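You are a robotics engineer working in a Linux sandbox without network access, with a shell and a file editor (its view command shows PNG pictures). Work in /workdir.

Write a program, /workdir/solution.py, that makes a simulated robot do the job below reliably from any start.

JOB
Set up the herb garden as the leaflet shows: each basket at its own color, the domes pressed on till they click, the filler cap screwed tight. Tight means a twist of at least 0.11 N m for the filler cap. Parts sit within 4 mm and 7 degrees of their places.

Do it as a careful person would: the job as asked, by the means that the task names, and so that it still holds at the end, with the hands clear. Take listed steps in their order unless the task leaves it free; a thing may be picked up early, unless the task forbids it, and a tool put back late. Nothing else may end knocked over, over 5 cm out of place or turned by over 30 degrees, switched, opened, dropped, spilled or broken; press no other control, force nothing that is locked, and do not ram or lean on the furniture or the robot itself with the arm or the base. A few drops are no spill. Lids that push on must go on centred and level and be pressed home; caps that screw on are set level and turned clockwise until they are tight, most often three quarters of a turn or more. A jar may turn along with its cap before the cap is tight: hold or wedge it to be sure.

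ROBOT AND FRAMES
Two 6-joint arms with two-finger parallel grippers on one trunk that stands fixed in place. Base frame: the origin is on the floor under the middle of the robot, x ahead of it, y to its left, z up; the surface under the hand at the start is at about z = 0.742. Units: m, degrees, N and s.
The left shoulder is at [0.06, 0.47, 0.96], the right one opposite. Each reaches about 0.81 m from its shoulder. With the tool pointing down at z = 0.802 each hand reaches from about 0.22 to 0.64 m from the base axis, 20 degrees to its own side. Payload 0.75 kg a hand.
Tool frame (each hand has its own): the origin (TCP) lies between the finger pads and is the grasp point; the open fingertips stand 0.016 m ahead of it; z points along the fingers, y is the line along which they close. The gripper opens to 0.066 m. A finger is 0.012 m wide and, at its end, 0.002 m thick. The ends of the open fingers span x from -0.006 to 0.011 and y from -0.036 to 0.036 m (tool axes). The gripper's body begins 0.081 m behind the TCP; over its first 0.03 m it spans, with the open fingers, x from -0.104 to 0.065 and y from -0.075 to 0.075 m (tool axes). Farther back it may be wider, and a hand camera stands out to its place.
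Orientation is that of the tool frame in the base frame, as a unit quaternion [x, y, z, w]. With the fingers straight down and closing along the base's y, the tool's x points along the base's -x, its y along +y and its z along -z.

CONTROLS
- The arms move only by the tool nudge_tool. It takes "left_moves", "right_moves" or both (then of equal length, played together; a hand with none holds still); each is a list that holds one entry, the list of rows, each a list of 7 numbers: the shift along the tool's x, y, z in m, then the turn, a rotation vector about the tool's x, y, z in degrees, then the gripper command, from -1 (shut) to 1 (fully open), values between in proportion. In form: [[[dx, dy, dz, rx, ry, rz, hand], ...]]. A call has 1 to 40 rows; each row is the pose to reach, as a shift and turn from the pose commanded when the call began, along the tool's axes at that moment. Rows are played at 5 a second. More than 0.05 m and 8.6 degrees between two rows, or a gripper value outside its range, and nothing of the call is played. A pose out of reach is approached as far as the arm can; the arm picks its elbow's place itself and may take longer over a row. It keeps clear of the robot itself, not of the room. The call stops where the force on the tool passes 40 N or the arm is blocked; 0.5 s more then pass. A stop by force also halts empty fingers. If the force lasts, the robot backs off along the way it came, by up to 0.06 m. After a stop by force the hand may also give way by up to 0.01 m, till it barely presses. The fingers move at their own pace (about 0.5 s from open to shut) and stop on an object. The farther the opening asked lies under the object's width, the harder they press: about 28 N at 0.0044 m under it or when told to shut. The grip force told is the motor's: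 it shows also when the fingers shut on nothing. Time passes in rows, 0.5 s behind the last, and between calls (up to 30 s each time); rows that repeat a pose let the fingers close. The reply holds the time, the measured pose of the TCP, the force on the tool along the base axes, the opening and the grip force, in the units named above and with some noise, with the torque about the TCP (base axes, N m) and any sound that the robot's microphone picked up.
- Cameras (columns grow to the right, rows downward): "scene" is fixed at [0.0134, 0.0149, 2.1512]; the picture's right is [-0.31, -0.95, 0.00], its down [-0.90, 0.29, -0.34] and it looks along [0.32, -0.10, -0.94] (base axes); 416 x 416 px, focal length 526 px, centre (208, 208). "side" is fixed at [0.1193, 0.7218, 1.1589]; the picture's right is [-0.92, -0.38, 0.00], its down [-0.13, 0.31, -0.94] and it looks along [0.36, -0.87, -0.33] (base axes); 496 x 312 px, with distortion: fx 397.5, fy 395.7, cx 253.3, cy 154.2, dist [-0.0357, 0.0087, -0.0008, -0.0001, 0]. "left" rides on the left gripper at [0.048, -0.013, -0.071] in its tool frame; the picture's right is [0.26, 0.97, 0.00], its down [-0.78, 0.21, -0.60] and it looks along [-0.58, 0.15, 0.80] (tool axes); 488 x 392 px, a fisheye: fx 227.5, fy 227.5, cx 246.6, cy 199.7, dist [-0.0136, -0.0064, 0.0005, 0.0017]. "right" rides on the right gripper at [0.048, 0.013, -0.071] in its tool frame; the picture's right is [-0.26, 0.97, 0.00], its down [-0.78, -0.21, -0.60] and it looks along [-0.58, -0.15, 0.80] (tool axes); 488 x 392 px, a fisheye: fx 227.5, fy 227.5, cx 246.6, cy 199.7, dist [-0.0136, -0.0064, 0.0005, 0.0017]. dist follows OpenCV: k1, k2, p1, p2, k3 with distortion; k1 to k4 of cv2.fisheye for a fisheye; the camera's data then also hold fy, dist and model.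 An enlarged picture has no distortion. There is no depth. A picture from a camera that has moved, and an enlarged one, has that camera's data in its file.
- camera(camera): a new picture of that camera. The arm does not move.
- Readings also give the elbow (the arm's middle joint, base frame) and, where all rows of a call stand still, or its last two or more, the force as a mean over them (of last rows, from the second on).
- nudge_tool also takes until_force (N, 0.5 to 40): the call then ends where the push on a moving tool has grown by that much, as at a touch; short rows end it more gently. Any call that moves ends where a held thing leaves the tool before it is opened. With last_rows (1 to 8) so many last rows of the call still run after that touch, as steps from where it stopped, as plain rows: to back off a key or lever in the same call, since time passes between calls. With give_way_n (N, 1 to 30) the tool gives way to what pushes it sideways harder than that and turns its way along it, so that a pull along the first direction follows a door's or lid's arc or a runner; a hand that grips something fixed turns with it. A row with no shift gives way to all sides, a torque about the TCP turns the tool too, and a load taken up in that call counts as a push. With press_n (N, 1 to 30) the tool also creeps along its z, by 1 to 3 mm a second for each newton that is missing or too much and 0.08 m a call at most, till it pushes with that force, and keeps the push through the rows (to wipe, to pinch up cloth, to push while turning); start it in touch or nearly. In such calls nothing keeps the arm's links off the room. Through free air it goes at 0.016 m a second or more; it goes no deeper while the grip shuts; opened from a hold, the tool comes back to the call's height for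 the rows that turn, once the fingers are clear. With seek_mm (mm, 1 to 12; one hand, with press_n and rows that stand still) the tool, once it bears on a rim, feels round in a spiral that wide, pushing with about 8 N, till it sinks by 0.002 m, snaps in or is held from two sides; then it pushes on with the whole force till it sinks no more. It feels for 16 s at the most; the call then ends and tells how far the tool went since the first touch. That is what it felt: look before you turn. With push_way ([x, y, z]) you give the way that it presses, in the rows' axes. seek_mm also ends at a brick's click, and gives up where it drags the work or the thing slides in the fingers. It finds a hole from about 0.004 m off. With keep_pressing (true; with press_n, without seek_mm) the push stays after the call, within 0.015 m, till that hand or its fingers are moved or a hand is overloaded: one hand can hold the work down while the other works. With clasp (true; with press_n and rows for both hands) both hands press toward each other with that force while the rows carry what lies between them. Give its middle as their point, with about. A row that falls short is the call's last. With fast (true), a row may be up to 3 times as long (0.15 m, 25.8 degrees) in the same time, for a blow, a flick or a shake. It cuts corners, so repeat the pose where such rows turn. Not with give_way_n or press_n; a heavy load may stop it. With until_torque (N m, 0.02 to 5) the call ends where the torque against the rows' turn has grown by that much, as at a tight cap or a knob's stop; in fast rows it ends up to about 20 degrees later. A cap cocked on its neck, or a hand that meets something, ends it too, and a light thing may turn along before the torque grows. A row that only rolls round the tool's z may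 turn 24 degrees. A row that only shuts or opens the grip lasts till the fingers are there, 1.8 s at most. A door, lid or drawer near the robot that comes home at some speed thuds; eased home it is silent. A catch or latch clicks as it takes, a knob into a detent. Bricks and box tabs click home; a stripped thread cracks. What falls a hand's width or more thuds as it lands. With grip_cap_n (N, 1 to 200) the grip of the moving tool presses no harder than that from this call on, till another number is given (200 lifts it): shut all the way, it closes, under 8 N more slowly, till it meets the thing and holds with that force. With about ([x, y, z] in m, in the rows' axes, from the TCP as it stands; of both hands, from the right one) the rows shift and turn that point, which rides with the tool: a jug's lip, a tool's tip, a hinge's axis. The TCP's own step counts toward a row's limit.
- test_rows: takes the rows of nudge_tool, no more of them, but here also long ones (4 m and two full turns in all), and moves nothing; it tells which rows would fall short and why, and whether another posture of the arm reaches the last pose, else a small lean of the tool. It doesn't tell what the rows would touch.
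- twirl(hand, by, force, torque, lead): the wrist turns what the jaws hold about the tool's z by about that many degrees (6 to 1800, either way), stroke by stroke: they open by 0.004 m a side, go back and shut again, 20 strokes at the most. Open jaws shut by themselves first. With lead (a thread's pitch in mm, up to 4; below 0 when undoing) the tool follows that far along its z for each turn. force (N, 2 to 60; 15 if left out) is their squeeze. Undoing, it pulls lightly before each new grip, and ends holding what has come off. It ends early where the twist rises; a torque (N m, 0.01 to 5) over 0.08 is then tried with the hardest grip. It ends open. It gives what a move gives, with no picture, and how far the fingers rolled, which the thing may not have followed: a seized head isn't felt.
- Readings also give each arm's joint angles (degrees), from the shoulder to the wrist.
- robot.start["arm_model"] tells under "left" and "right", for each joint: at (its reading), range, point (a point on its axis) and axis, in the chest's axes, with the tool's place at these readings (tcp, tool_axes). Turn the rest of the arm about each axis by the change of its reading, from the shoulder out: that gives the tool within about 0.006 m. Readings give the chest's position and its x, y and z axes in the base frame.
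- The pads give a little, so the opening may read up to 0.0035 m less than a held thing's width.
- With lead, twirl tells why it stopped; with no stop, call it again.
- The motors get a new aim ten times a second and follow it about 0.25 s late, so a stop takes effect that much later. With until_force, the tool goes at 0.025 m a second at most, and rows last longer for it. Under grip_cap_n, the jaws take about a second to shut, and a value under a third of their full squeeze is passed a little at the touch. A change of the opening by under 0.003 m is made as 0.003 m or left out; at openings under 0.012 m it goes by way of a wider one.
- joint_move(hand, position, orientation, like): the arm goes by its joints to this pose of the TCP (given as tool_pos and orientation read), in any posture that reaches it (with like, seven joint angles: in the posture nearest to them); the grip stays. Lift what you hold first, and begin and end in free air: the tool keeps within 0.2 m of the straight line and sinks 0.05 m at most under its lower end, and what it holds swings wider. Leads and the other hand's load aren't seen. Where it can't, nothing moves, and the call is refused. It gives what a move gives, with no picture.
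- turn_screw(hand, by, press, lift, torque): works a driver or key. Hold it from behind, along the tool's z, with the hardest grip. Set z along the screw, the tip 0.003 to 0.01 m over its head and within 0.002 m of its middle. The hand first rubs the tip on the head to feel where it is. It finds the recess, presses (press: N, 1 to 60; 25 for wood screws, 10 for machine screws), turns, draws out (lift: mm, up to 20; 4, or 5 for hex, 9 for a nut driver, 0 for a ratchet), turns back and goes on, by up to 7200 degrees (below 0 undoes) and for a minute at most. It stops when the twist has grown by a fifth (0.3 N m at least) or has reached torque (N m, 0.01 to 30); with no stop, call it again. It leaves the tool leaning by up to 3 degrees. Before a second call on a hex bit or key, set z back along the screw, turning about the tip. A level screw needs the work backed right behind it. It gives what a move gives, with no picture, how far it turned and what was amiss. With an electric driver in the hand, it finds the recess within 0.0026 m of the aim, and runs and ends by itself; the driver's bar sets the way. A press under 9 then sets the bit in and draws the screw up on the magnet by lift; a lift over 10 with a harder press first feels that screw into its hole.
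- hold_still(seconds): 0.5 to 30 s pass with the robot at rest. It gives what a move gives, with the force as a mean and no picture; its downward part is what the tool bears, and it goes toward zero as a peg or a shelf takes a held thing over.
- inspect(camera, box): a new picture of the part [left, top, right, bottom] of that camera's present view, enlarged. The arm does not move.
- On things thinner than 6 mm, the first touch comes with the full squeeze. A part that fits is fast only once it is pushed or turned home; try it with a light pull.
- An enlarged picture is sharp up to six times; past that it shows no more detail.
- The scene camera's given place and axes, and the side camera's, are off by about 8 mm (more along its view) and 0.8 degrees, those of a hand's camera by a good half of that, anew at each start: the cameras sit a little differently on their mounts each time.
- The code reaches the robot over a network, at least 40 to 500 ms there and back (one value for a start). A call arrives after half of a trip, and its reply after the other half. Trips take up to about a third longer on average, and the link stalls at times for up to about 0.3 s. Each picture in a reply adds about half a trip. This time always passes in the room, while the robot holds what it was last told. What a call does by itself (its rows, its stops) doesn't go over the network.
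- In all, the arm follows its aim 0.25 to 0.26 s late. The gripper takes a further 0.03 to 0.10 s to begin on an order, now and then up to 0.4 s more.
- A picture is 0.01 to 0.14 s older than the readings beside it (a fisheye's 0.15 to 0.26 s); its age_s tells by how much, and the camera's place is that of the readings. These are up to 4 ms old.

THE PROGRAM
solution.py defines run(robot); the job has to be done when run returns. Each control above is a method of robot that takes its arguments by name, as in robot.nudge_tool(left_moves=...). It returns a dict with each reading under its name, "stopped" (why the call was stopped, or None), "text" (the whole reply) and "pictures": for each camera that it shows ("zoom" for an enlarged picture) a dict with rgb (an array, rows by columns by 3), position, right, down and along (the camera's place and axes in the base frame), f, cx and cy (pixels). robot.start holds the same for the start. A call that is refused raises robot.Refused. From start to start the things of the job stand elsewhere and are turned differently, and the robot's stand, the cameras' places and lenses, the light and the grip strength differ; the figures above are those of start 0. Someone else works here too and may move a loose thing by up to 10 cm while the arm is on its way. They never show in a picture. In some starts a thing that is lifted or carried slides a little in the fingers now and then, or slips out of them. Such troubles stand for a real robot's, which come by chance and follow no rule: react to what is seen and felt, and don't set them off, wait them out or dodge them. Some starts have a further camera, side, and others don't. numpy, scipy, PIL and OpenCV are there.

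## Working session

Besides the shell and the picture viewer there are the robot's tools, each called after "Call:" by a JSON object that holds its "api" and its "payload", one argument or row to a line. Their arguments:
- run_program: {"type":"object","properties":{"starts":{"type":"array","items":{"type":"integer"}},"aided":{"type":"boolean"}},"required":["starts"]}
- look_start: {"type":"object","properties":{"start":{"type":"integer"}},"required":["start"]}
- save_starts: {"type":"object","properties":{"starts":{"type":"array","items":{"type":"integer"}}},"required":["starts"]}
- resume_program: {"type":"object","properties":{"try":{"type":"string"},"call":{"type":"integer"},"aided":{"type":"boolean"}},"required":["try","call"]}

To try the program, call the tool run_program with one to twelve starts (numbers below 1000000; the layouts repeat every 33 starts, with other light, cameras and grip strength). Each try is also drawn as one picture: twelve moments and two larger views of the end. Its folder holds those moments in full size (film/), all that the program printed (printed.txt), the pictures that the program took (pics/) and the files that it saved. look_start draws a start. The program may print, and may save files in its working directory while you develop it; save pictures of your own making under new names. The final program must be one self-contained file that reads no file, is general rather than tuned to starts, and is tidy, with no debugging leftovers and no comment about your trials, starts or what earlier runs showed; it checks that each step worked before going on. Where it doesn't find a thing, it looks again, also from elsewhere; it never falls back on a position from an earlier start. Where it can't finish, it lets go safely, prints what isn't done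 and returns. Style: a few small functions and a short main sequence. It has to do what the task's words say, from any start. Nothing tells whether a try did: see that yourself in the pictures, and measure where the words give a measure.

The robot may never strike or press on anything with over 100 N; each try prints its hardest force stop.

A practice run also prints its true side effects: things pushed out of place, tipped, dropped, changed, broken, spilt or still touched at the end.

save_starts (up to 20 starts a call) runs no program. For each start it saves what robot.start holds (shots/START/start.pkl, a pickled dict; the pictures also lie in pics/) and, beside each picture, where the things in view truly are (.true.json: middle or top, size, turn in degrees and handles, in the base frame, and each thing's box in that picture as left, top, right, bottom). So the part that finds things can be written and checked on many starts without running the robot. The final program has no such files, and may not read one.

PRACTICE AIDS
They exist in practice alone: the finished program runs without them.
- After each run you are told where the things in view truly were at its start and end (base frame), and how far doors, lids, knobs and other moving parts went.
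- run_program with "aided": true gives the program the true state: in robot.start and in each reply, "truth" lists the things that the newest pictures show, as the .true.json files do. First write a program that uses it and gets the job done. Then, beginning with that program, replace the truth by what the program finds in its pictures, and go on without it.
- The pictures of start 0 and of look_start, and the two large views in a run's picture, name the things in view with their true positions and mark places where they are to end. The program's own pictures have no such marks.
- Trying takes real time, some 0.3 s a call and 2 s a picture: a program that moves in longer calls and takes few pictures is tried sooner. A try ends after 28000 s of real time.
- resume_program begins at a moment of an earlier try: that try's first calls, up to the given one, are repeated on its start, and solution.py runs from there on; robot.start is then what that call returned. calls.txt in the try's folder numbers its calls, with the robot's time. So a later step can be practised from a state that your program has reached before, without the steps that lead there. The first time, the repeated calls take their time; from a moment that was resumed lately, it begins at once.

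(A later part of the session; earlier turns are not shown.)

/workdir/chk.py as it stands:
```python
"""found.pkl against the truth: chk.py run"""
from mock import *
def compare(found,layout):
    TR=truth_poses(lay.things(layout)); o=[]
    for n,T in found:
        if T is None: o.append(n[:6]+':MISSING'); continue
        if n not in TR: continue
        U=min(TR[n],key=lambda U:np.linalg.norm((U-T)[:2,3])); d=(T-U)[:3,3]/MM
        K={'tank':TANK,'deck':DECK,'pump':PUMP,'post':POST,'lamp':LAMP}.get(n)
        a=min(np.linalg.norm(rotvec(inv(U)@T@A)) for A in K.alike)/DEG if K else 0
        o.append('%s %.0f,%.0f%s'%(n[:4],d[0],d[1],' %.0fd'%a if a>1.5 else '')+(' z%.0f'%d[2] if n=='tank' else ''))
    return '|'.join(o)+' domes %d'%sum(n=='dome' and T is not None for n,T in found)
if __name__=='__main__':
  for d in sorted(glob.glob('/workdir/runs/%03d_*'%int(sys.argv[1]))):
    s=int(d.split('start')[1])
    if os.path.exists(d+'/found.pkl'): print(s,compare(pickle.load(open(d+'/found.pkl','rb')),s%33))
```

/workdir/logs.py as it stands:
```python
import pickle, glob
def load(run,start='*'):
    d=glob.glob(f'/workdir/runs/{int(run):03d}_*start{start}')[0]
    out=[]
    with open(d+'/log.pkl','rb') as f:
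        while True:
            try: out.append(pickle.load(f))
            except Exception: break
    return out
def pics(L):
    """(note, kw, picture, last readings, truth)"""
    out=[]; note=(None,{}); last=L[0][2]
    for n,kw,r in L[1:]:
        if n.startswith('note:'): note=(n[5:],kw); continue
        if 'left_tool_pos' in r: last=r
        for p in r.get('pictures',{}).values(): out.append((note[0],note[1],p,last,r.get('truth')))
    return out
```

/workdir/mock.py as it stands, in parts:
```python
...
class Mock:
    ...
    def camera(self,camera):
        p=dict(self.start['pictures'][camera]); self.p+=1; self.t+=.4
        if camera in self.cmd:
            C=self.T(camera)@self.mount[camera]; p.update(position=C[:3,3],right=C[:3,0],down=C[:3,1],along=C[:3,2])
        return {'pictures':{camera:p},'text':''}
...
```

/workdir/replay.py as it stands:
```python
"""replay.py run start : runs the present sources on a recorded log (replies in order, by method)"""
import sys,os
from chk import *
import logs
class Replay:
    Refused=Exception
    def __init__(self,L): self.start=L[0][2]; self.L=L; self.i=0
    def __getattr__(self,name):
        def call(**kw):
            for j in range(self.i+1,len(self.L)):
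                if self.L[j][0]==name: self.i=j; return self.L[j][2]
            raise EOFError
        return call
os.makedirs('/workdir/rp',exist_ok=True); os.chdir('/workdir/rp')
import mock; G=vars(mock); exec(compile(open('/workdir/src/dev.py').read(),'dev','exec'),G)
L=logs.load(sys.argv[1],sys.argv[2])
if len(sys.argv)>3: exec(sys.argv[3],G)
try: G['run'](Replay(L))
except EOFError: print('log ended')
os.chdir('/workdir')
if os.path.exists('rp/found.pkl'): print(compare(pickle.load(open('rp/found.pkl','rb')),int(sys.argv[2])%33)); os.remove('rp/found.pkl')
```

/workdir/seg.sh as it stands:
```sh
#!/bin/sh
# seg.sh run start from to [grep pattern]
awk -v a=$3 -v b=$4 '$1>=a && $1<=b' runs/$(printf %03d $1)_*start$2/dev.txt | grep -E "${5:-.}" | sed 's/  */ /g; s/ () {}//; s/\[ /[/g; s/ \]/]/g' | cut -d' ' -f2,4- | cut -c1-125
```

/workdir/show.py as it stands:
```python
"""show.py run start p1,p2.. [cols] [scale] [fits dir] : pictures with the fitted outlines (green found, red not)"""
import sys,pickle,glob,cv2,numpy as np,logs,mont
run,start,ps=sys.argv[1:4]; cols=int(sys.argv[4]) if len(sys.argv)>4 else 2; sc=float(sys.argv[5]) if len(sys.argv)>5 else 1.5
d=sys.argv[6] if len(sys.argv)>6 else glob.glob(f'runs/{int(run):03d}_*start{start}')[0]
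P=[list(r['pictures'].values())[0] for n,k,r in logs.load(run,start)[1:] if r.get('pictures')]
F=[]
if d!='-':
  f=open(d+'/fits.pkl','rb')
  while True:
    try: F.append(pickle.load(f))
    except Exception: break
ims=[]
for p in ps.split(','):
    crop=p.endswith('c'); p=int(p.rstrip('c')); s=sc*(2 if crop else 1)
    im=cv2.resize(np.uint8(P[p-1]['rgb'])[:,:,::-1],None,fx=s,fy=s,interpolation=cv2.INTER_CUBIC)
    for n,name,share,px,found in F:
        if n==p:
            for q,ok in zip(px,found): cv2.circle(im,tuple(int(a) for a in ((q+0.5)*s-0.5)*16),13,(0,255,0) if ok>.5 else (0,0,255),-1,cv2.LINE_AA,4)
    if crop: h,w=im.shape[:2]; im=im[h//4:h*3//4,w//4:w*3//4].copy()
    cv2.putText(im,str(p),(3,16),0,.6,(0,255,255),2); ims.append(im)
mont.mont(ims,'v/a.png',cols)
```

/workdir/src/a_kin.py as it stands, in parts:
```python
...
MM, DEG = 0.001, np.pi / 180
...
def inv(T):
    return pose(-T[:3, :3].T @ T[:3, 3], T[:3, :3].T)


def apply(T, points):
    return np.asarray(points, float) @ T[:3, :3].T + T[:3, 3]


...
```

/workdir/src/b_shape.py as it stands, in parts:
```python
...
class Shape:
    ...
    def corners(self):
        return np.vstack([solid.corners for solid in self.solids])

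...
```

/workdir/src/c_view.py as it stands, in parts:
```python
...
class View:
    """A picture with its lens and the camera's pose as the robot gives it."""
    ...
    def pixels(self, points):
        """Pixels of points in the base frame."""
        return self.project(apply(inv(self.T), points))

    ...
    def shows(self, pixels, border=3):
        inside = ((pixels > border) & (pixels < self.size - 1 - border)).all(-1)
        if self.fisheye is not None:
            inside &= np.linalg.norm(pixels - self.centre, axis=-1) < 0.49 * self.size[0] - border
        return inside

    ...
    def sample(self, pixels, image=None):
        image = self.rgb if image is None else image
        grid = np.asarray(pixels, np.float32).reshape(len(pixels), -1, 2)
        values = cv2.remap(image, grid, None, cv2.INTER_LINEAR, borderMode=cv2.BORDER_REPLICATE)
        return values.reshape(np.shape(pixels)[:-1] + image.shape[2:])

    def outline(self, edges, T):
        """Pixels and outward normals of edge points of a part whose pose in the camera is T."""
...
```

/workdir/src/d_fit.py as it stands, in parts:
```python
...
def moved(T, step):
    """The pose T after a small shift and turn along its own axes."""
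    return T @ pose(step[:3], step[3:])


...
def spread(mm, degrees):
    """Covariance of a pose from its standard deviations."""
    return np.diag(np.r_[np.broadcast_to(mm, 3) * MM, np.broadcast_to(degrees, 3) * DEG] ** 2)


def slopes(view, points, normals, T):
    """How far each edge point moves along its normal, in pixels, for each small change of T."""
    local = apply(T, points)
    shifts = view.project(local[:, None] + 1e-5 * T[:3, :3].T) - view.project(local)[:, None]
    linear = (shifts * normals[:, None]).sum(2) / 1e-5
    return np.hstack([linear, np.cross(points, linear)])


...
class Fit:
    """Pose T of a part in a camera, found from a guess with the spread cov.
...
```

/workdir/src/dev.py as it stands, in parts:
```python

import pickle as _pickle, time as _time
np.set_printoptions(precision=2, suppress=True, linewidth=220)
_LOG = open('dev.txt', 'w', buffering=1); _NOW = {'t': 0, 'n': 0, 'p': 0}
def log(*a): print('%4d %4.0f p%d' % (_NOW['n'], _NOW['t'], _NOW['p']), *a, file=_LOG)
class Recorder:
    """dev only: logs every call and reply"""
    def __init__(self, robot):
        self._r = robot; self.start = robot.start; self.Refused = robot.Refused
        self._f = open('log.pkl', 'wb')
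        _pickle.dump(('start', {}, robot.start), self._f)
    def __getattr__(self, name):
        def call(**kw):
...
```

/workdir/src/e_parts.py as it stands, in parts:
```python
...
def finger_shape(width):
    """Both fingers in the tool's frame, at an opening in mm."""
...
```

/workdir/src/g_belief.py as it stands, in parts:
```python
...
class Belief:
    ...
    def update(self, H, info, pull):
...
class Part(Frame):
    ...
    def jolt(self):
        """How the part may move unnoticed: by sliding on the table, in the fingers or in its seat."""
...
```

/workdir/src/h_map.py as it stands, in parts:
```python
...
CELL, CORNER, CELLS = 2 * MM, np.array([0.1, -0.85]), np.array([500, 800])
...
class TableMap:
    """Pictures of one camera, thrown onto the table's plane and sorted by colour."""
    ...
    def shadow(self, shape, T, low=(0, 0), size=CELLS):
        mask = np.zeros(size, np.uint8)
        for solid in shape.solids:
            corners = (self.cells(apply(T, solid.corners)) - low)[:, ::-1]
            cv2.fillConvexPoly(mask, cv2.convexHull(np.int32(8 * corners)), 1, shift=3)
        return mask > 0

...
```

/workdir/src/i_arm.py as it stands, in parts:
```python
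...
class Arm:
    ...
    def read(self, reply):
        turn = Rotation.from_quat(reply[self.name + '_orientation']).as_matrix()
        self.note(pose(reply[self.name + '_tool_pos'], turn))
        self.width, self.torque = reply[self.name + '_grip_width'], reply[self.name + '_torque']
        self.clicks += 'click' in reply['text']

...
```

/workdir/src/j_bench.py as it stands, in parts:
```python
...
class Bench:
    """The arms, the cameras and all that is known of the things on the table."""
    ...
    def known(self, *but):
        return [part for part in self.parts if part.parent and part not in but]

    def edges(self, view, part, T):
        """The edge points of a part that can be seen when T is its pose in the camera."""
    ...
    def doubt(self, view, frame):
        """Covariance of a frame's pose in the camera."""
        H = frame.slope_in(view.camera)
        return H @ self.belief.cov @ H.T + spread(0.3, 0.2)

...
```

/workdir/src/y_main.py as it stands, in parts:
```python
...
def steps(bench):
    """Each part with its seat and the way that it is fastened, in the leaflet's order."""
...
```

```bash
cd /workdir && ./seg.sh 14 1 479 491 "line|dome|TEXT|trav"; ./seg.sh 14 1 520 532 "line|dome|TEXT|trav";  ./seg.sh 14 1 555 567 "line|TEXT|trav"; ./seg.sh 14 1 604 617 "line|dome|TEXT|trav"
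```

```text
479 p186 fit left dome 0.86 80 sur 2.8 [3. 2.4 1.3 3. -1.9 0.2]
479 p186 PLACED dome True [2.4 1.1 2.3 2.9 -1.9 -0.1]
480 p186 travel left [0.44 0.12 0.89] miss [0.2 0.61 -0.95] q [-42. 34. 73. 1. 70. 6.]
481 p187 fit left dome 0.90 81 sur 0.7 [0.2 0.1 0.1 0.3 0. 0.1]
482 p187 line left miss [0.55 0.42 1.13] [0.02 0.14 0.05] F [1.1, -0.7, 2.8] w 3.6
483 p187 line left miss [-0.75 0.12 -0.26] [-0.08 0.19 0.05] F [-3.1, 4.8, 5.1] w 3.6 (2,) {}
484 p187 line left miss [-1.2 1.2 -0.2] [0.29 0.38 0.05] F [-2.7, 2.8, 4.6] w 3.6 (8,) {}
485 p187 line left miss [-0.3 0.3 -0.3] [-0.01 0.25 -0.05] F [-0.2, 0.0, 10.0] w 3.6 (14,) {}
486 p187 line left miss [-0.3 0.3 -0.3] [-0.15 -0.06 0.04] F [7.1, -5.1, 15.9] w 3.6 (20,) {}
487 p187 line left miss [-0. 0.3 -0.1] [-0.15 -0.06 -0.] F [9.5, -8.1, 27.7] w 3.6 (26,) {}
488 p187 line left miss [-0.1 0.2 -0.1] [-0.15 -0.06 -0.15] F [7.8, -8.3, 30.1] w 3.6 (32,) {}
489 p187 line left miss [-0.9 0.11 -0.14] [-0.15 -0.06 -0.] F [0.0, -0.1, -4.6] w 3.6 () {'push': 0}
490 p187 line left miss [-0.49 -0.3 -1.22] [-0.06 0.15 -0.] F [0.8, -0.6, -4.5] w 65.6 () {'push': 0}
491 p188 fit left dome 0.85 81 sur 2.1 [-0.7 -1. 0.5 1.4 -0.7 -0.2]
491 p188 PLAN dome [0.41 0.31] left tilt 0 width 0.0375 stop None
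520 p201 fit left dome 0.82 96 sur 1.2 [0.4 0.1 -0. -0. 0. -0.]
520 p201 fit left dome 0.91 70 sur 0.6 [0.5 -0. 1.5 -0. -0.5 0.]
520 p201 PLACED dome True [0.2 0. 1.6 -0.2 -2.3 -0.1]
521 p201 travel left [0.45 0.07 0.89] miss [1.56 -0.52 0.56] q [-46. 45. 52. -1. 81. -53.]
522 p202 fit left dome 0.92 40 sur 1.3 [-0.1 0.4 0.1 -0. 0. -0.]
522 p202 fit left dome 0.83 78 sur 1.7 [-0.2 0. -0.5 -0. 2. 0.]
523 p202 line left miss [1.19 -1.43 2.69] [-0.3 -0.36 0.02] F [-2.8, 3.9, 2.0] w 3.2
524 p202 line left miss [-0.13 0.18 0.4] [-0.1 -0. 0.02] F [4.4, -4.2, 10.6] w 3.4 (2,) {}
525 p202 line left miss [-0.1 0.2 0.1] [-0.01 0.11 0.] F [0.4, -1.0, 5.2] w 3.4 (8,) {}
526 p202 line left miss [-0.1 0.1 -0.3] [-0.11 -0.01 -0.] F [-1.3, 1.1, 14.2] w 3.4 (14,) {}
527 p202 TEXT heard: snap
527 p202 line left miss [-0.01 0.3 -1.1] [-0.11 -0.01 -0.] F [-0.7, 1.5, 16.9] w 3.6 (20,) {}
528 p202 line left miss [-0.22 0.71 -0.01] [-0.44 -0.26 -0.] F [4.6, -5.7, 24.1] w 3.0 (26,) {}
529 p202 line left miss [-0.3 0.5 -0.2] [-0. 0. 0.11] F [10.4, -11.2, 33.6] w 2.8 (32,) {}
530 p202 line left miss [-0.28 0.19 -0.12] [0.12 0.01 0.] F [0.8, 0.0, -4.0] w 3.2 () {'push': 0}
531 p202 line left miss [0.02 0.59 -0.12] [0.01 -0.11 0.] F [1.3, -1.6, -4.1] w 66.0 () {'push': 0}
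532 p203 fit left dome 0.90 59 sur 1.5 [0.3 0.4 0. 0. 0. -0.]
532 p203 fit left dome 0.87 76 sur 2.6 [-0.9 -1. -0.4 2.8 0.6 -0.2]
532 p203 PLAN dome [0.46 0.24] left tilt 10 width 0.0375 stop None
556 p213 travel left [0.44 0.01 0.89] miss [-0.72 -0.54 0.19] q [-50. 45. 54. -1. 68. 11.]
558 p214 line left miss [-0.38 -0.03 -1.9] [0.07 0.08 -0.22] F [5.7, -7.0, 0.6] w 3.2
559 p214 line left miss [-0.59 1.37 -0.8] [0.15 0.04 0.05] F [-6.5, 8.0, 4.9] w 3.2 (2,) {}
560 p214 line left miss [-0. -0. -0.2] [-0. 0. -0.] F [6.7, -7.7, 9.7] w 3.2 (8,) {}
561 p214 line left miss [-0.2 0.4 -0.2] [0.12 0.2 -0.01] F [3.6, -3.3, 11.8] w 3.2 (14,) {}
562 p214 line left miss [-0.51 1.41 -0.4] [-0. 0. -0.] F [-1.0, 2.5, 16.4] w 3.2 (20,) {}
563 p214 line left miss [-0.3 0.71 0.2] [-0.1 0.08 0.14] F [-0.8, 0.3, 21.0] w 3.2 (26,) {}
564 p214 TEXT heard: snap
564 p214 line left miss [0.81 -0.91 -1.19] [0.17 0.03 -0.09] F [3.7, -4.2, 26.4] w 3.2 (32,) {}
565 p214 line left miss [-1.08 0.52 -0.13] [-0.22 -0.15 -0.06] F [-0.1, -0.4, -5.8] w 3.2 () {'push': 0}
566 p214 line left miss [-0.17 -0.1 -0.92] [-0.16 -0.04 -0.] F [1.0, -0.6, -4.5] w 66.0 () {'push': 0}
604 p232 fit left dome 0.89 9 sur 0.3 [0.1 0. -0. -0. 0. -0.]
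604 p232 fit left dome 0.94 47 sur 0.8 [0.1 0.1 0.2 -0. -0. 0.1]
604 p232 fit left dome 0.94 67 sur 1.1 [0.4 -0.1 0.5 1.9 -2.6 -0.]
604 p232 PLACED dome True [0.2 0.2 1.8 2.1 -2.1 0.]
605 p232 travel left [0.21 0.58 1.08] miss [1.24 -1.93 -1.67] q [36. -33. 116. -0. 96. 4.]
606 p232 travel right [0.44 -0.04 0.89] miss [-4.92 -0.79 6.22] q [51. 43. 56. -6. 71. -9.]
607 p233 fit right dome 0.87 41 sur 1.7 [0.4 -0.1 1.8 -1.6 1.2 -0.]
607 p233 fit right dome 0.93 76 sur 0.7 [0.4 -0.2 0.9 0.4 4.5 -2.8]
608 p233 line right miss [-1.4 -1.32 3.1] [-0.23 -0.14 0.05] F [8.3, 9.7, 0.0] w 2.8
609 p233 line right miss [-2.13 -1.16 -0.52] [-0.01 0.12 -0.05] F [1.1, 1.3, 4.3] w 2.8 (2,) {}
610 p233 line right miss [-0.53 -0.49 -0.12] [-0.16 0.05 -0.] F [2.4, 2.2, 4.9] w 2.8 (8,) {}
611 p233 line right miss [-0.56 -0.77 -0.62] [-0.37 0.19 0.01] F [-0.2, 1.0, 11.7] w 2.8 (14,) {}
612 p233 line right miss [-0.41 -0.85 -0.05] [-0.01 0.24 0.12] F [2.2, 3.3, 16.8] w 2.8 (20,) {}
613 p233 line right miss [-0.1 -0.4 -0.1] [-0. -0. -0.01] F [0.9, 1.9, 23.7] w 2.8 (26,) {}
614 p233 line right miss [-0.42 -0.63 0.06] [-0.07 0.32 0.3] F [-0.5, 1.1, 26.0] w 2.8 (32,) {}
615 p233 line right miss [1.12 0.49 1.48] [-0.21 0.03 0.23] F [1.3, 1.1, -3.9] w 2.8 () {'push': 0}
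616 p233 line right miss [0.08 0.25 1.77] [-0. -0.12 0.12] F [0.9, 0.5, -4.5] w 66.0 () {'push': 0}
617 p234 fit right dome 0.66 23 sur 1.2 [-0. 0.1 -1. -0.5 -0.4 0.]
617 p234 fit right dome 0.75 32 sur 1.3 [0.1 0.4 -0.3 -0.1 -0. 0.1]
617 p234 fit right dome 0.84 54 sur 0.6 [0.1 0. 0.2 -0.3 0.4 -0.]
617 p234 fit right dome 0.82 81 sur 0.9 [0.3 -0.2 0.8 0.5 1.3 -0.]
617 p234 PLAN dome [0.58 0.15] left tilt 10 width 0.0375 stop [0.32 -0.05]
```

```bash
cd /workdir && python3 show.py 14 1 186c,188c,201c,203c,233c,234c 3 1.0
```

```text
(no output)
```

View /workdir/v/a.png

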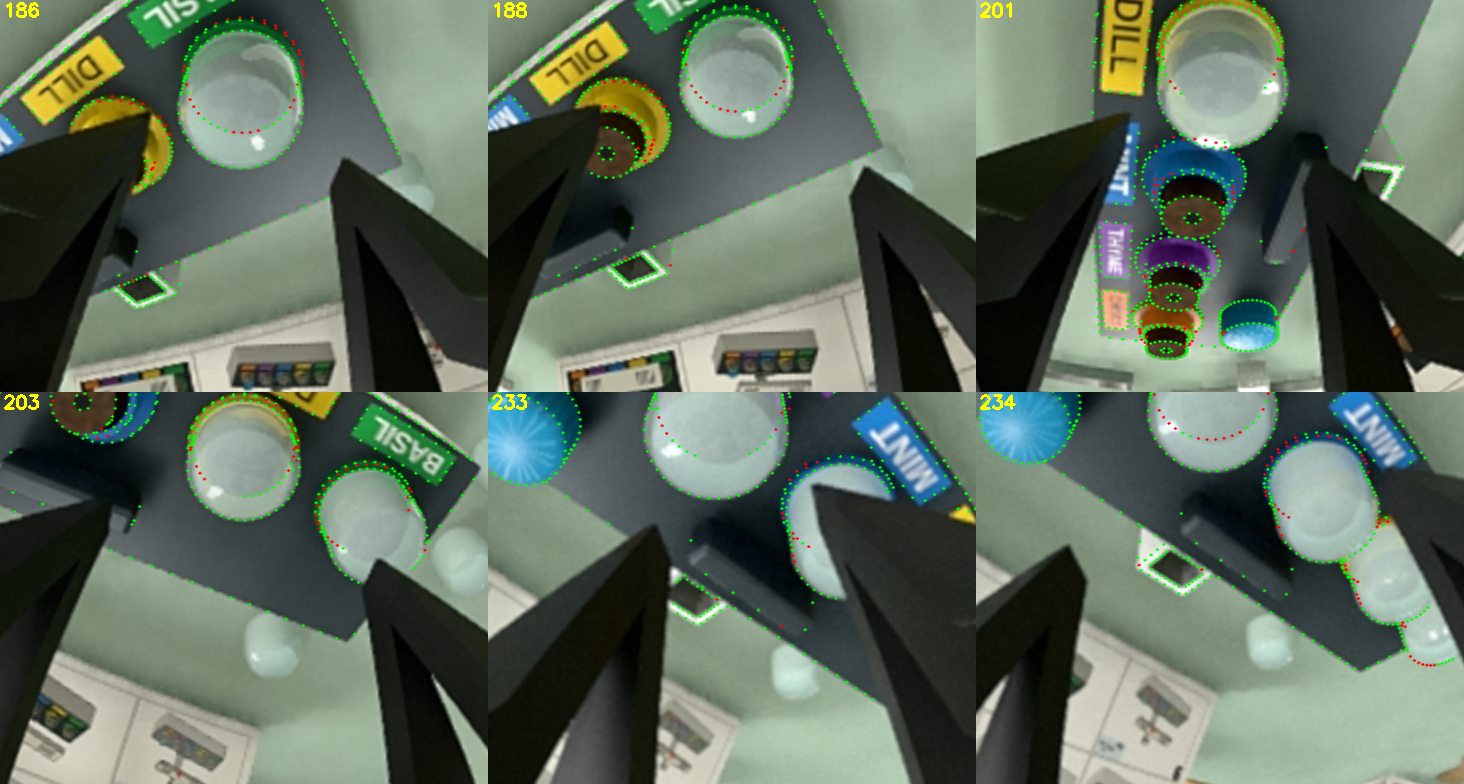

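```bash
cd /workdir && ./seg.sh 14 0 37 101 "LOWER|pump|tank|TEXT|grip" | cut -c1-100 | head -90
```

```text
37 p19 PLAN pump [0.31 -0.26] right tilt -10 width 0.04 stop None
39 p20 fit right pump 0.86 77 sur 0.6 [0.2 0.5 0.2 0. 0.1 0.3]
42 p21 fit right pump 0.77 77 sur 1.8 [0. -0.1 1. 0. 0. 0.1]
43 p21 grip (0, 28) w 39.1 28.2
45 p22 fit right pump 0.92 66 sur 0.8 [0.3 1.2 0.4 0.3 0.2 0.]
45 p22 fit right tank 1.00 12 sur 1.3 [0. 0.7 0.5 -0. -0. 0.]
47 p23 fit right pump 0.88 74 sur 0.7 [1. -5. -1.8 -8.4 -1.5 0.]
47 p23 fit right tank 0.93 99 sur 1.5 [0.8 -0.5 0.3 -0.1 0.1 -0.1]
49 p24 fit right pump 0.83 65 sur 0.3 [-0. -0.1 -0.2 -0.1 0.1 0.]
49 p24 fit right tank 0.92 75 sur 1.2 [-0.1 -0.2 0.4 -0.1 0.1 0.1]
49 p24 LOWER 12 beside 1.6 above 9.3 tilt 0.2 [1. 1.2 9.2 -0. -0.2 0.2]
51 p25 fit right pump 0.83 66 sur 0.3 [-0.1 0. -0.1 0.1 0.2 -0.]
51 p25 fit right tank 0.87 76 sur 0.7 [-0. -0.1 0.2 -0.1 0. 0.]
51 p25 LOWER 12 beside 1.8 above 11.3 tilt 0.1 [1.4 -1. 11.3 -0.1 -0. -0.3]
53 p26 fit right pump 0.82 66 sur 0.1 [-0.1 -0. 0. -0. 0.1 -0.]
53 p26 fit right tank 0.90 78 sur 0.6 [0.1 -0.3 0. -0. -0. -0.]
53 p26 LOWER 12 beside 0.8 above 12.1 tilt 0.1 [-0.1 0.7 12.1 0. 0.1 -0.2]
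55 p27 fit right pump 0.81 66 sur 0.3 [-0.1 -0.1 -0.1 -0. 0.2 -0.1]
55 p27 fit right tank 0.88 68 sur 0.6 [-0.2 -0. -0. -0.1 -0.1 0.]
55 p27 LOWER 2 beside 0.9 above 5.2 tilt 0.3 [0.1 0.8 5.1 0.2 0.2 -0.3]
57 p28 fit right pump 0.83 67 sur 0.2 [0. 0. 0.1 -0. -0.1 0.]
57 p28 fit right tank 0.88 78 sur 1.1 [0.1 0.2 0.3 -0. 0. 0.]
57 p28 LOWER 12 beside 1.1 above 11.5 tilt 0.6 [0.9 -0.5 11.3 -0.1 -0.6 -0.2]
59 p29 fit right pump 0.85 65 sur 0.3 [-0. -0.1 -0.1 -0. 0.2 -0.1]
59 p29 fit right tank 0.88 67 sur 0.7 [0. 0. -0.1 -0.1 -0.1 -0.]
59 p29 LOWER 2 beside 0.7 above 4.9 tilt 0.1 [-0.6 0.4 4.8 0.1 0.1 -0.1]
61 p30 fit right pump 0.83 65 sur 0.6 [-0.1 0. -0.1 0.1 0.4 -0.1]
61 p30 fit right tank 0.92 67 sur 1.1 [0. -0.5 -0.1 -0. -0. -0.]
61 p30 LOWER 0 beside 0.9 above 4.7 tilt 0.4 [-0.8 0.4 4.6 0.4 0.2 -0.]
63 p31 fit right pump 0.83 65 sur 0.6 [-0. -0. 0. -0.1 0.4 -0.]
63 p31 fit right tank 0.92 68 sur 0.7 [0.1 0.2 -0. -0.1 -0. -0.1]
63 p31 LOWER 0 beside 1.8 above 4.9 tilt 0.5 [-1.6 0.8 4.8 0. 0.5 0.1]
65 p32 fit right pump 0.84 65 sur 0.3 [-0. -0. 0. -0. 0.2 -0.]
65 p32 fit right tank 0.91 69 sur 0.5 [0. -0.2 0. -0. 0. 0.]
65 p32 LOWER 0 beside 1.9 above 5.1 tilt 0.5 [-1.7 0.8 5. 0.5 0.2 0.1]
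67 p33 fit right pump 0.84 64 sur 0.1 [0. -0. 0. -0. -0.1 0.]
67 p33 fit right tank 0.91 68 sur 0.6 [-0.1 0.2 -0. -0.1 -0. -0.]
67 p33 LOWER 0 beside 1.9 above 4.9 tilt 0.3 [-1.7 0.9 4.9 0.3 0.1 -0.]
69 p34 fit right pump 0.86 65 sur 0.3 [-0.1 0. 0. 0. 0.3 -0.]
69 p34 fit right tank 0.89 69 sur 0.5 [-0. 0.1 -0.1 -0. -0.1 -0.]
69 p34 LOWER 0 beside 2.0 above 4.9 tilt 0.5 [-1.8 1. 4.8 0.4 0.4 0.1]
71 p35 fit right pump 0.85 65 sur 0.3 [-0. -0. -0. -0.1 0.2 -0.]
71 p35 fit right tank 0.91 68 sur 0.8 [0.2 -0.3 0. -0. 0. 0.]
71 p35 LOWER 0 beside 2.0 above 5.2 tilt 0.4 [-1.9 0.8 5.1 0.2 0.4 -0.]
72 p35 grip (0.049100000000000005,) w 49.1 0.0
74 p36 fit right tank 0.92 103 sur 0.5 [0. 0.1 -0.1 0. -0. -0.]
74 p36 fit right pump 0.47 77 sur 2.5 [0.7 -0.7 -3.2 5.4 -1.8 -3.]
75 p36 grip (0.0591,) w 59.0 0.2
```

```bash
cd /workdir && python3 show.py 14 0 22c,23c,35c,36c 2 1.4
```

```text
(no output)
```

View /workdir/v/a.png

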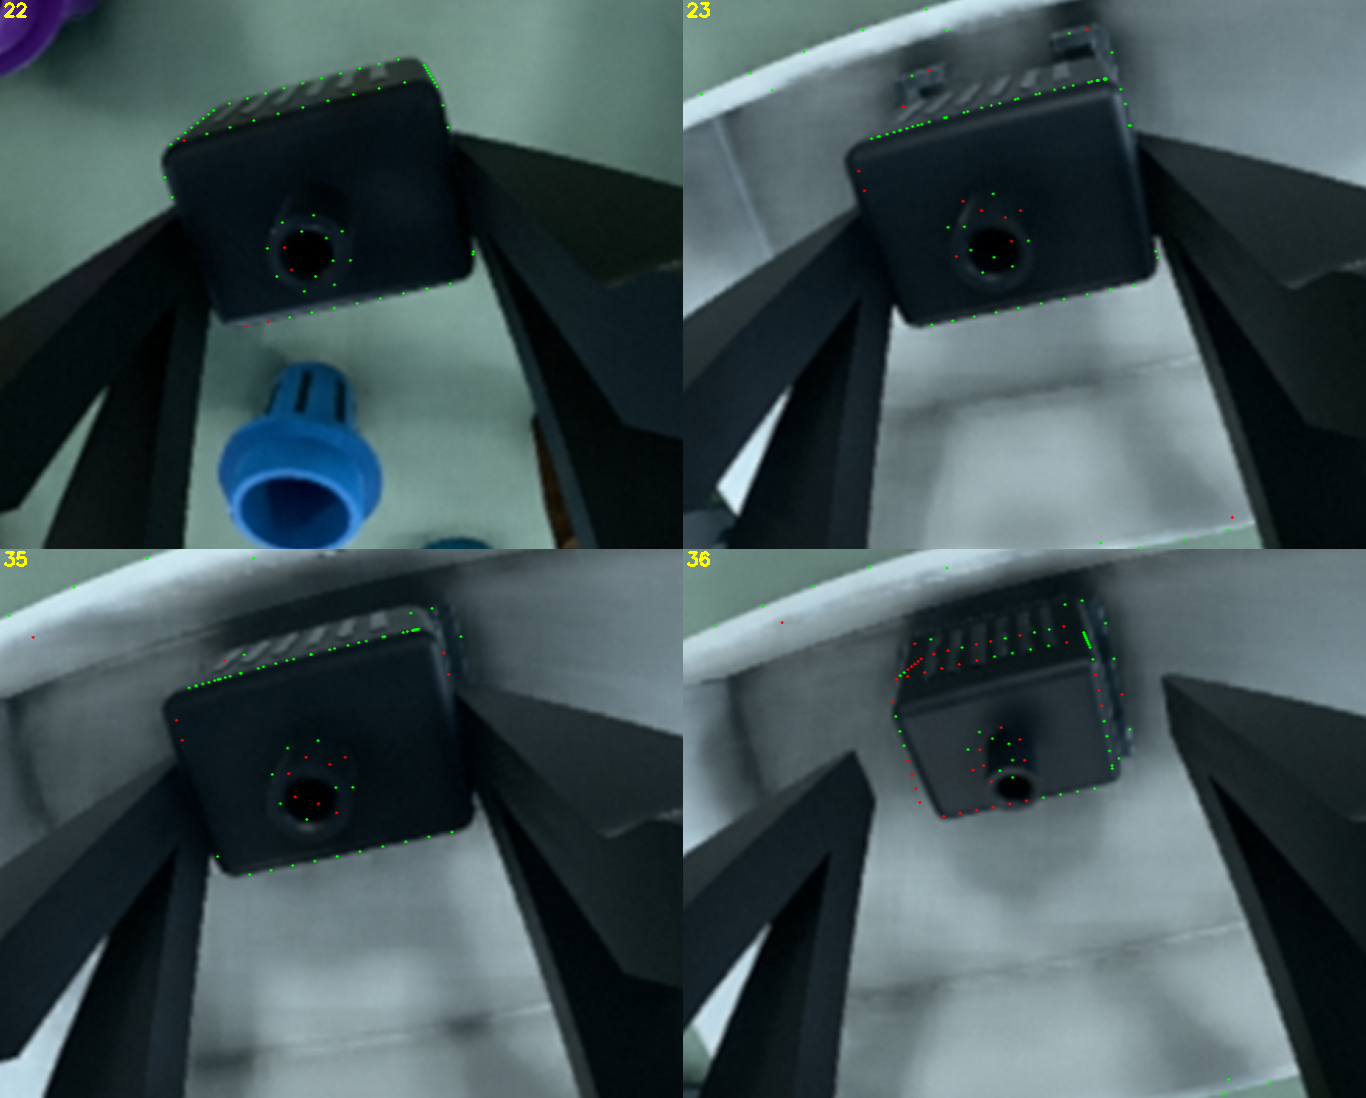

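```bash
cd /workdir && ./seg.sh 14 4 53 66 "." | cut -c1-100; echo; ./seg.sh 14 0 232 246 "fit|trav" | cut -c1-100; echo; ./seg.sh 14 5 112 167 "LOWER|cap|deck|TEXT|grip" | cut -c1-100
```

```text
53 p25 fit right tank 0.89 108 sur 0.4 [-0.1 -0.1 0. 0. 0. 0.]
53 p25 fit right pump 0.92 50 sur 1.6 [-0.4 -1. -4.2 -0.2 0.6 -1.2]
53 p25 PLACED pump True [-0.9 -1.2 -2.7 -1.1 0.7 -1.4]
53 p25 PLAN deck [0.37 0.15] right tilt 50 width 0.012 stop None
54 p25 travel right [0.4 0.14 0.83] miss [1.25 -1.76 -0.94] q [55. 59. 52. 46. 36. -64.]
55 p26 fit right deck 0.92 169 sur 1.1 [0.7 0.2 0.4 -0.1 -0.2 -0.1]
56 p26 line right miss [1.28 0.78 2.26] [0.18 0.01 -0.07] F [-6.1, -8.1, 4.5] w 22.0
57 p26 line right miss [-0.21 0.11 0.62] [0.09 0.12 -0.11] F [-5.7, -9.6, 4.8] w 22.0 () {'push': 0}
58 p27 fit right deck 0.85 149 sur 0.8 [0.3 0.1 0.1 -0. -0.1 -0.1]
59 p27 grip (0, 28) w 11.5 31.0
60 p27 line right miss [-0.09 0.66 -0.97] [0. -0.26 0.27] F [8.7, 12.6, -7.8] w 11.5 () {'push': 0}
61 p28 fit right deck 0.81 158 sur 0.6 [0.4 0.7 0.3 -0.2 -0.1 0.3]
62 p28 travel right [0.53 -0.12 0.87] miss [-2.62 0.41 -11.4] q [24. 42. 79. 59. 52. -99.]
63 p29 fit right deck 0.83 158 sur 0.1 [0.1 0.1 0. -0. 0. 0.]
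64 p29 grip (0.0215,) w 21.6 0.1
65 p29 line right miss [-0.32 1.27 4.43] [0.57 -0.39 0.31] F [0.3, 0.3, -4.5] w 21.6 () {'push': 0}
66 p29 travel right [0.21 -0.58 1.08] miss [0.08 2.38 1.04] q [-34. -33. 116. -2. 98. 1.]

232 p124 fit left tank 0.88 8 sur 0.2 [-0.1 -0. -0. 0. -0. -0.]
232 p124 fit left deck 0.99 139 sur 0.6 [0.4 0.6 -1.2 -0.8 -0.1 -0.]
233 p124 travel left [0.21 0.58 1.08] miss [0.64 2.58 0.65] q [35. -30. 114. -3. 101. 2.]
234 p124 travel right [0.4 0.07 0.82] miss [-1.63 0.82 -5.49] q [57. 54. 52. 6. 55. -9.]
235 p125 fit right deck 0.94 127 sur 0.9 [1. 0.3 0.4 -0.1 0. -0.1]
238 p126 fit right deck 0.97 97 sur 0.6 [0.2 0. 0.2 -0. 0. -0.]
241 p127 fit right deck 0.91 93 sur 0.8 [-1. 0.9 0.1 0.1 0.1 -0.2]
241 p127 fit right tank 0.62 29 sur 1.1 [-0.4 0.6 0.2 -0. 0.1 -0.]
242 p127 travel right [0.52 -0.17 0.86] miss [1.37 -0.46 0.56] q [27. 37. 74. 20. 59. -63.]
243 p128 fit right deck 0.96 93 sur 0.1 [-0.1 -0. 0. -0. 0.1 0.]
246 p128 travel right [0.21 -0.58 1.08] miss [-0.55 1.76 -2.69] q [-36. -33. 117. 1. 97. 2.]

112 p50 fit right filler cap 0.89 49 sur 2.0 [0.6 0.5 -2.2 0.2 0.5 -0.]
112 p50 fit right deck 0.87 166 sur 1.6 [0.5 0.8 -0.9 0.1 -0.2 -0.1]
114 p51 fit right filler cap 0.93 49 sur 0.4 [-0.1 -0. -0.3 0.1 0.2 0.]
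114 p51 fit right deck 0.91 154 sur 1.0 [0. -0.5 -0. -0. 0. -0.1]
114 p51 LOWER 7 beside 0.2 above 6.4 tilt 0.4 [0.2 0.1 6.4 0.1 0.4 0.]
116 p52 fit right filler cap 0.90 49 sur 0.1 [-0. -0. -0. -0.1 0.1 0.]
116 p52 fit right deck 0.94 154 sur 0.5 [0. 0.2 0. -0. -0. -0.]
116 p52 LOWER -1 beside 2.3 above 3.8 tilt 0.8 [-0.7 2.2 3.8 0.5 0.7 0.1]
118 p53 fit right filler cap 0.89 49 sur 0.1 [-0. 0. -0. 0.2 -0.1 -0.]
118 p53 fit right deck 0.91 154 sur 0.5 [-0. 0.2 0.1 -0. -0. 0.]
118 p53 LOWER 7 beside 1.3 above 7.3 tilt 0.3 [0.6 1.2 7.3 0.3 -0.1 0.1]
120 p54 fit right filler cap 0.93 49 sur 0.1 [-0. -0. -0. -0.1 0.1 0.]
120 p54 fit right deck 0.93 154 sur 0.2 [-0. 0.1 0. 0. -0. 0.]
120 p54 LOWER 7 beside 1.2 above 7.7 tilt 0.2 [0.5 1.1 7.7 0.2 -0. 0.1]
122 p55 fit right filler cap 0.90 48 sur 0.1 [-0. -0. -0. 0. 0. 0.]
122 p55 fit right deck 0.91 154 sur 0.6 [0.1 -0.3 -0. -0. 0. -0.]
122 p55 LOWER 7 beside 1.3 above 4.3 tilt 0.1 [1.1 -0.7 4.3 -0. -0.1 0.1]
124 p56 fit right filler cap 0.92 47 sur 0.3 [-0. -0.1 0. -0.4 0.1 0.]
124 p56 fit right deck 0.93 151 sur 0.3 [-0.1 0.1 -0. -0. 0. -0.]
124 p56 LOWER -1 beside 0.2 above 0.4 tilt 0.3 [0. 0.2 0.4 -0.3 0.1 0.1]
125 p56 grip (0.0417,) w 41.6 0.0
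127 p57 fit right deck 0.90 195 sur 1.3 [0.3 -0.1 -0.1 0. -0. -0.2]
127 p57 fit right filler cap 0.88 57 sur 2.0 [0.6 -0.4 1.5 -2.1 5.3 -0.]
127 p57 PLACED filler cap True [0.6 -0.1 1.8 -2.3 5.4 0.1]
129 p58 fit right filler cap 0.85 59 sur 0.3 [-0. -0.1 0.1 -0.1 0.3 -0.]
132 p59 fit right filler cap 0.89 60 sur 1.5 [-0.1 -0.2 -0.9 0.2 -0.3 -0.]
133 p59 grip (0, 18) w 31.7 15.6
136 p59 grip (0.0417,) w 41.9 0.1
138 p60 fit right deck 0.92 171 sur 1.5 [0.8 -0.5 -0.2 0.1 -0. -0.3]
138 p60 fit right filler cap 0.86 59 sur 2.2 [-0.2 0. -2.5 -0. -0.1 0.]
140 p60 grip (0, 18) w 32.3 16.0
143 p60 grip (0.042300000000000004,) w 42.2 0.1
145 p61 fit right deck 0.93 170 sur 0.3 [0.2 -1.1 3. -3.2 -0.1 -0.5]
145 p61 fit right filler cap 0.89 59 sur 1.7 [0.1 0.3 -2.2 -0.4 0.3 0.]
147 p61 grip (0, 18) w 31.7 15.4
150 p61 grip (0.0417,) w 41.9 0.1
152 p62 fit right deck 0.92 171 sur 2.3 [0.1 -1. 0.1 0.1 -0.2 -0.2]
152 p62 fit right filler cap 0.86 60 sur 2.0 [-0.1 -0.5 -2.1 0.1 0. -0.]
154 p62 grip (0, 18) w 32.3 16.1
157 p62 grip (0.042,) w 42.2 0.1
159 p63 fit right deck 0.92 185 sur 0.4 [-1.3 0.9 -3.2 3.3 -0.1 0.7]
159 p63 fit right filler cap 0.92 49 sur 1.2 [0.4 0.5 -1. -0.3 0.4 0.]
161 p63 grip (0, 18) w 31.7 15.4
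162 p63 TEXT stopped in row 25 (right hand): the held thing left the tool; the commanded pose is now
163 p63 grip (0.01,) w 9.9 0.1
165 p64 fit right deck 0.26 90 sur 1.5 [0.6 -2.1 0.1 -0. 0.2 0.3]
165 p64 fit right filler cap 0.53 34 sur 2.7 [2.8 -4.7 -0.1 0.2 0.1 -1.1]
166 p64 grip (0.0199,) w 19.8 0.1
```

```bash
cd /workdir && cat > surv.py <<'E'
"""surv.py run start : replays the survey, draws the colour map"""
import sys,os
from chk import *
import mock,logs
def survey(run,start,draw=False):
    L=logs.load(run,start)
    class Replay:
        def __init__(s): s.start=L[0][2]; s.i=0
        def __getattr__(s,name):
            def call(**kw):
                for j in range(s.i+1,len(L)):
                    if L[j][0]==name and L[j][1].get('camera')==kw.get('camera'): s.i=j; return L[j][2]
                raise EOFError
            return call
    b=Bench(Replay()); charts=[]; init=TableMap.__init__
    def g(s,views,t): init(s,views,t); charts.append((s,views))
    TableMap.__init__=g; b.survey(b.parts); TableMap.__init__=init
    c,views=charts[-1]
    if draw:
        flat=CORNER+CELL*np.indices(CELLS).transpose(1,2,0); P=apply(b.table.T,np.dstack([flat,0*flat[...,0]])); rgb=np.zeros(P.shape,np.uint8)
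        for v in views: px=v.pixels(P); s=v.shows(px,1); rgb[s]=v.sample(px)[s]
        pal=dict(table=(0,90,0),shade=(0,50,0),white=(255,255,255),grey=(150,150,150),clear=(120,255,255),dark=(60,60,90),brown=(140,70,20),green=(0,255,0),yellow=(255,255,0),blue=(0,0,255),purple=(160,0,255),orange=(255,130,0))
        m=np.zeros_like(rgb)
        for k,v in pal.items(): m[c.colours[k]&c.seen]=v
        for p in b.known():
            cv2.drawContours(rgb,cv2.findContours(np.uint8(c.shadow(p.kind.shape,inv(b.table.T)@p.T)),cv2.RETR_EXTERNAL,cv2.CHAIN_APPROX_SIMPLE)[0],-1,(255,0,0),1)
        cv2.imwrite('/workdir/v/a.png',np.vstack([rgb[:420][::-1,::-1],m[:420][::-1,::-1]])[...,::-1])
    return b,c,views
if __name__=='__main__':
    for s in sys.argv[2:]:
        b,c,v=survey(sys.argv[1],s,True); print(s,compare([(p.name,p.T if p.parent else None) for p in b.parts],int(s)%33))
E
python3 surv.py 14 2
```

```text
2 leafle:MISSING|tank:MISSING|deck:MISSING|lamp -20,-1|post -20,0|gree -18,1|yellow:MISSING|blue -19,0|purp -18,0|orange:MISSING|fill -20,0|pump -18,-0|spon -17,0|spon -18,-0|spon -18,1|spon -19,-1|spon 80,77|dome:MISSING|dome:MISSING|dome:MISSING|dome:MISSING|dome:MISSING domes 0
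```

View /workdir/v/a.png

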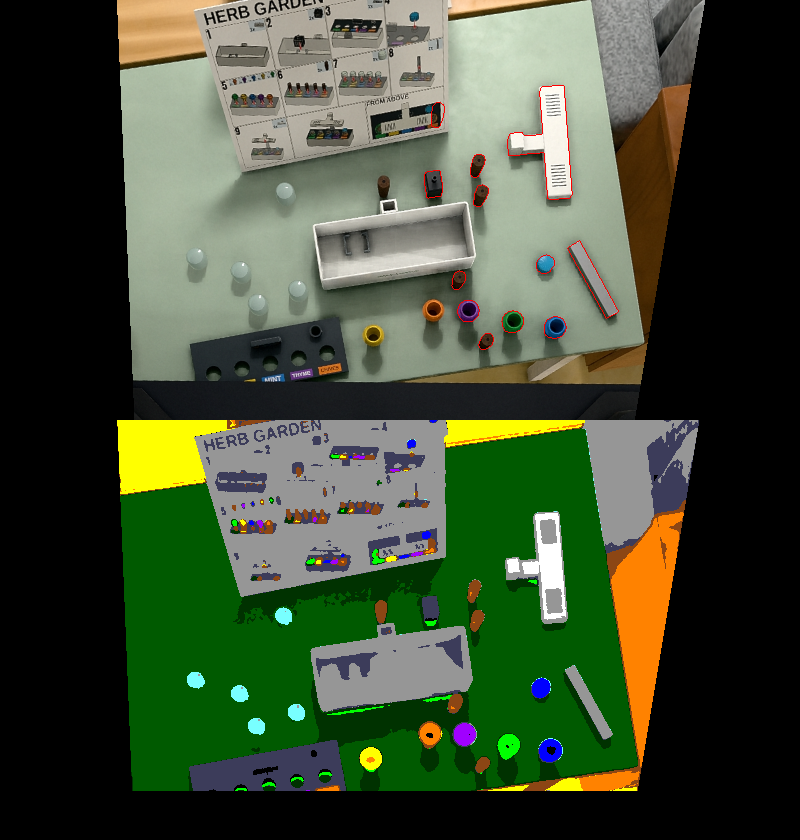

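```bash
cd /workdir
mkdir -p obs && cat > dump.py <<'E'
"""dump.py run start lastpic : replays and stores each observe's inputs"""
import sys
run,start,last=sys.argv[1:4]
sys.argv[3]='''
import pickle
_OBS=[]; _ob=Bench.observe
def _observe(b,view,part):
    if view.number>%s: raise EOFError
    d=dict(p=view.number,part=b.parts.index(part),name=part.name,cam=view.camera.name,held=any(a.load is part for a in b.arms),doubt=b.doubt(view,part),jolt=part.jolt(),guess=inv(view.T)@part.T,
       width=[round(a.width/MM) for a in b.arms if a.camera is view.camera][0],local=view.camera.local.copy())
    ok=_ob(b,view,part); d.update(ok=ok,poses=[inv(view.T)@p.T if p.parent else None for p in b.parts],camT=view.T); _OBS.append(d); return ok
Bench.observe=_observe
import atexit; atexit.register(lambda: pickle.dump(_OBS,open('/workdir/obs/%s_%s.pkl','wb')))
'''%(last,run,start)
exec(open('/workdir/replay.py').read())
E
(python3 dump.py 14 1 999 > /dev/null 2>&1 &  python3 dump.py 14 0 36; python3 dump.py 14 4 29; python3 dump.py 14 5 63; wait) | tail -3; ls -la obs
```

```text
tank 2,0 z-2|deck 0,0|lamp 4,-1 2d|post 0,-1|gree 1,-2|yell 1,-1|blue 1,-1|purp 0,-0|oran 1,0|fill 1,-1|pump 1,-3|spon 0,0|spon 3,-0|spon 3,-1|spon 0,-1|spon 1,-1 domes 5
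log ended
tank 1,-1 z-2|deck 1,-0|lamp 1,-3|post -0,-3|gree -0,-2|yell -0,-0|blue -1,-2|purp 0,-1|oran -1,-1|fill 1,-2|pump -0,-2|spon 0,-1|spon 2,-0|spon -1,-2|spon 0,-2|spon -1,-1 domes 5
total 13732
drwxr-xr-x  2 agent agent     4096 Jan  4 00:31 .
drwxr-xr-x 11 agent agent     4096 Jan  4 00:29 ..
-rw-r--r--  1 agent agent   695683 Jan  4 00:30 14_0.pkl
-rw-r--r--  1 agent agent 11607088 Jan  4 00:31 14_1.pkl
-rw-r--r--  1 agent agent   639257 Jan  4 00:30 14_4.pkl
-rw-r--r--  1 agent agent  1104173 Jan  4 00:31 14_5.pkl
```

```bash
cd /workdir && cat > ev.py <<'E'
"""offline access to dumped observations"""
from mock import *
import logs
class Ctx:
    def __init__(s,run,start):
        L=logs.load(run,start); s.P=[list(r['pictures'].values())[0] for n,k,r in L[1:] if r.get('pictures')]
        R=type('R',(),{})(); R.start=L[0][2]; s.b=Bench(R); s.O=pickle.load(open(f'/workdir/obs/{run}_{start}.pkl','rb'))
    def set(s,d):
        b=s.b; cam=type('C',(),{})(); cam.T=d['camT']; cam.local=d['local']; cam.fingers=finger_shape(d['width']); cam.name=d['cam']
        for p,T in zip(b.parts,d['poses']):
            p.parent=None if T is None else b.table
            if T is not None: p.local=inv(b.table.T)@cam.T@T
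        return View(s.P[d['p']-1],cam),b.parts[d['part']]
E
cat > t.py <<'E'
from ev import *
def feats(view,edges,T):
    px,n=view.outline(edges,T); J=slopes(view,edges[:,:3],n,T); grain=np.hypot(.45,.2*MM*np.linalg.norm(J[:,:3],axis=1))
    o,s=view.steps(px,n,edges[:,9],8); o2,s2=view.steps(px,n,0*edges[:,9],8)
    t=n[:,::-1]*(1,-1); side=[view.steps(px+k*t,n,0*edges[:,9],8) for k in (-3,3)]
    return dict(px=px,n=n,grain=grain,o=np.float16(o),s=np.float16(s),s2=np.float16(s2),side=np.float16([x[1] for x in side]))
out=[]; rng=np.random.default_rng(1)
for st in sys.argv[2:]:
  c=Ctx(14,st)
  for d in c.O:
    T0=d['poses'][d['part']]
    if np.linalg.norm(T0[:3,3])>(.3 if d['name'] in('tank','deck','lamp','post') else .17) or d['p']<20 or not d['ok'] or (st=='0' and d['p']>22): continue
    if rng.random()>(.25 if d['name'] in('tank','deck') or 'basket' in d['name'] else .6) and st=='1': continue
    view,part=c.set(d); E=lambda T:c.b.edges(view,part,T)
    f=Fit(view,part,E,T0,spread(.5,.5))
    if f.count<=25: continue
    rec=dict(st=st,p=d['p'],name=d['name'],held=d['held'],true=feats(view,E(f.T),f.T),alt=[]); C=part.kind.shape.corners()
    cov=d['doubt']+d['jolt']
    for k in range(8):
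        g=Fit(view,part,E,moved(T0,rng.multivariate_normal(np.zeros(6),cov*(1.5 if k<5 else 6))),cov/6)
        if g.count<=25: continue
        if part.kind.round: A=np.array([[0,0,0],[0,0,C[:,2].max()]])
        else: A=C
        err=np.linalg.norm(apply(g.T,A)-apply(f.T,A),axis=1).max()/MM
        if err>3.5: rec['alt'].append((err,feats(view,E(g.T),g.T)))
    out.append(rec)
pickle.dump(out,open(f'obs/f{sys.argv[1]}.pkl','wb')); print(len(out),sum(len(r['alt']) for r in out))
E
time (python3 t.py a 1 & python3 t.py b 0 4 5; wait)
```

```text
86 536
233 1329
real	0m52.628s
user	1m14.080s
sys	0m1.721s
```

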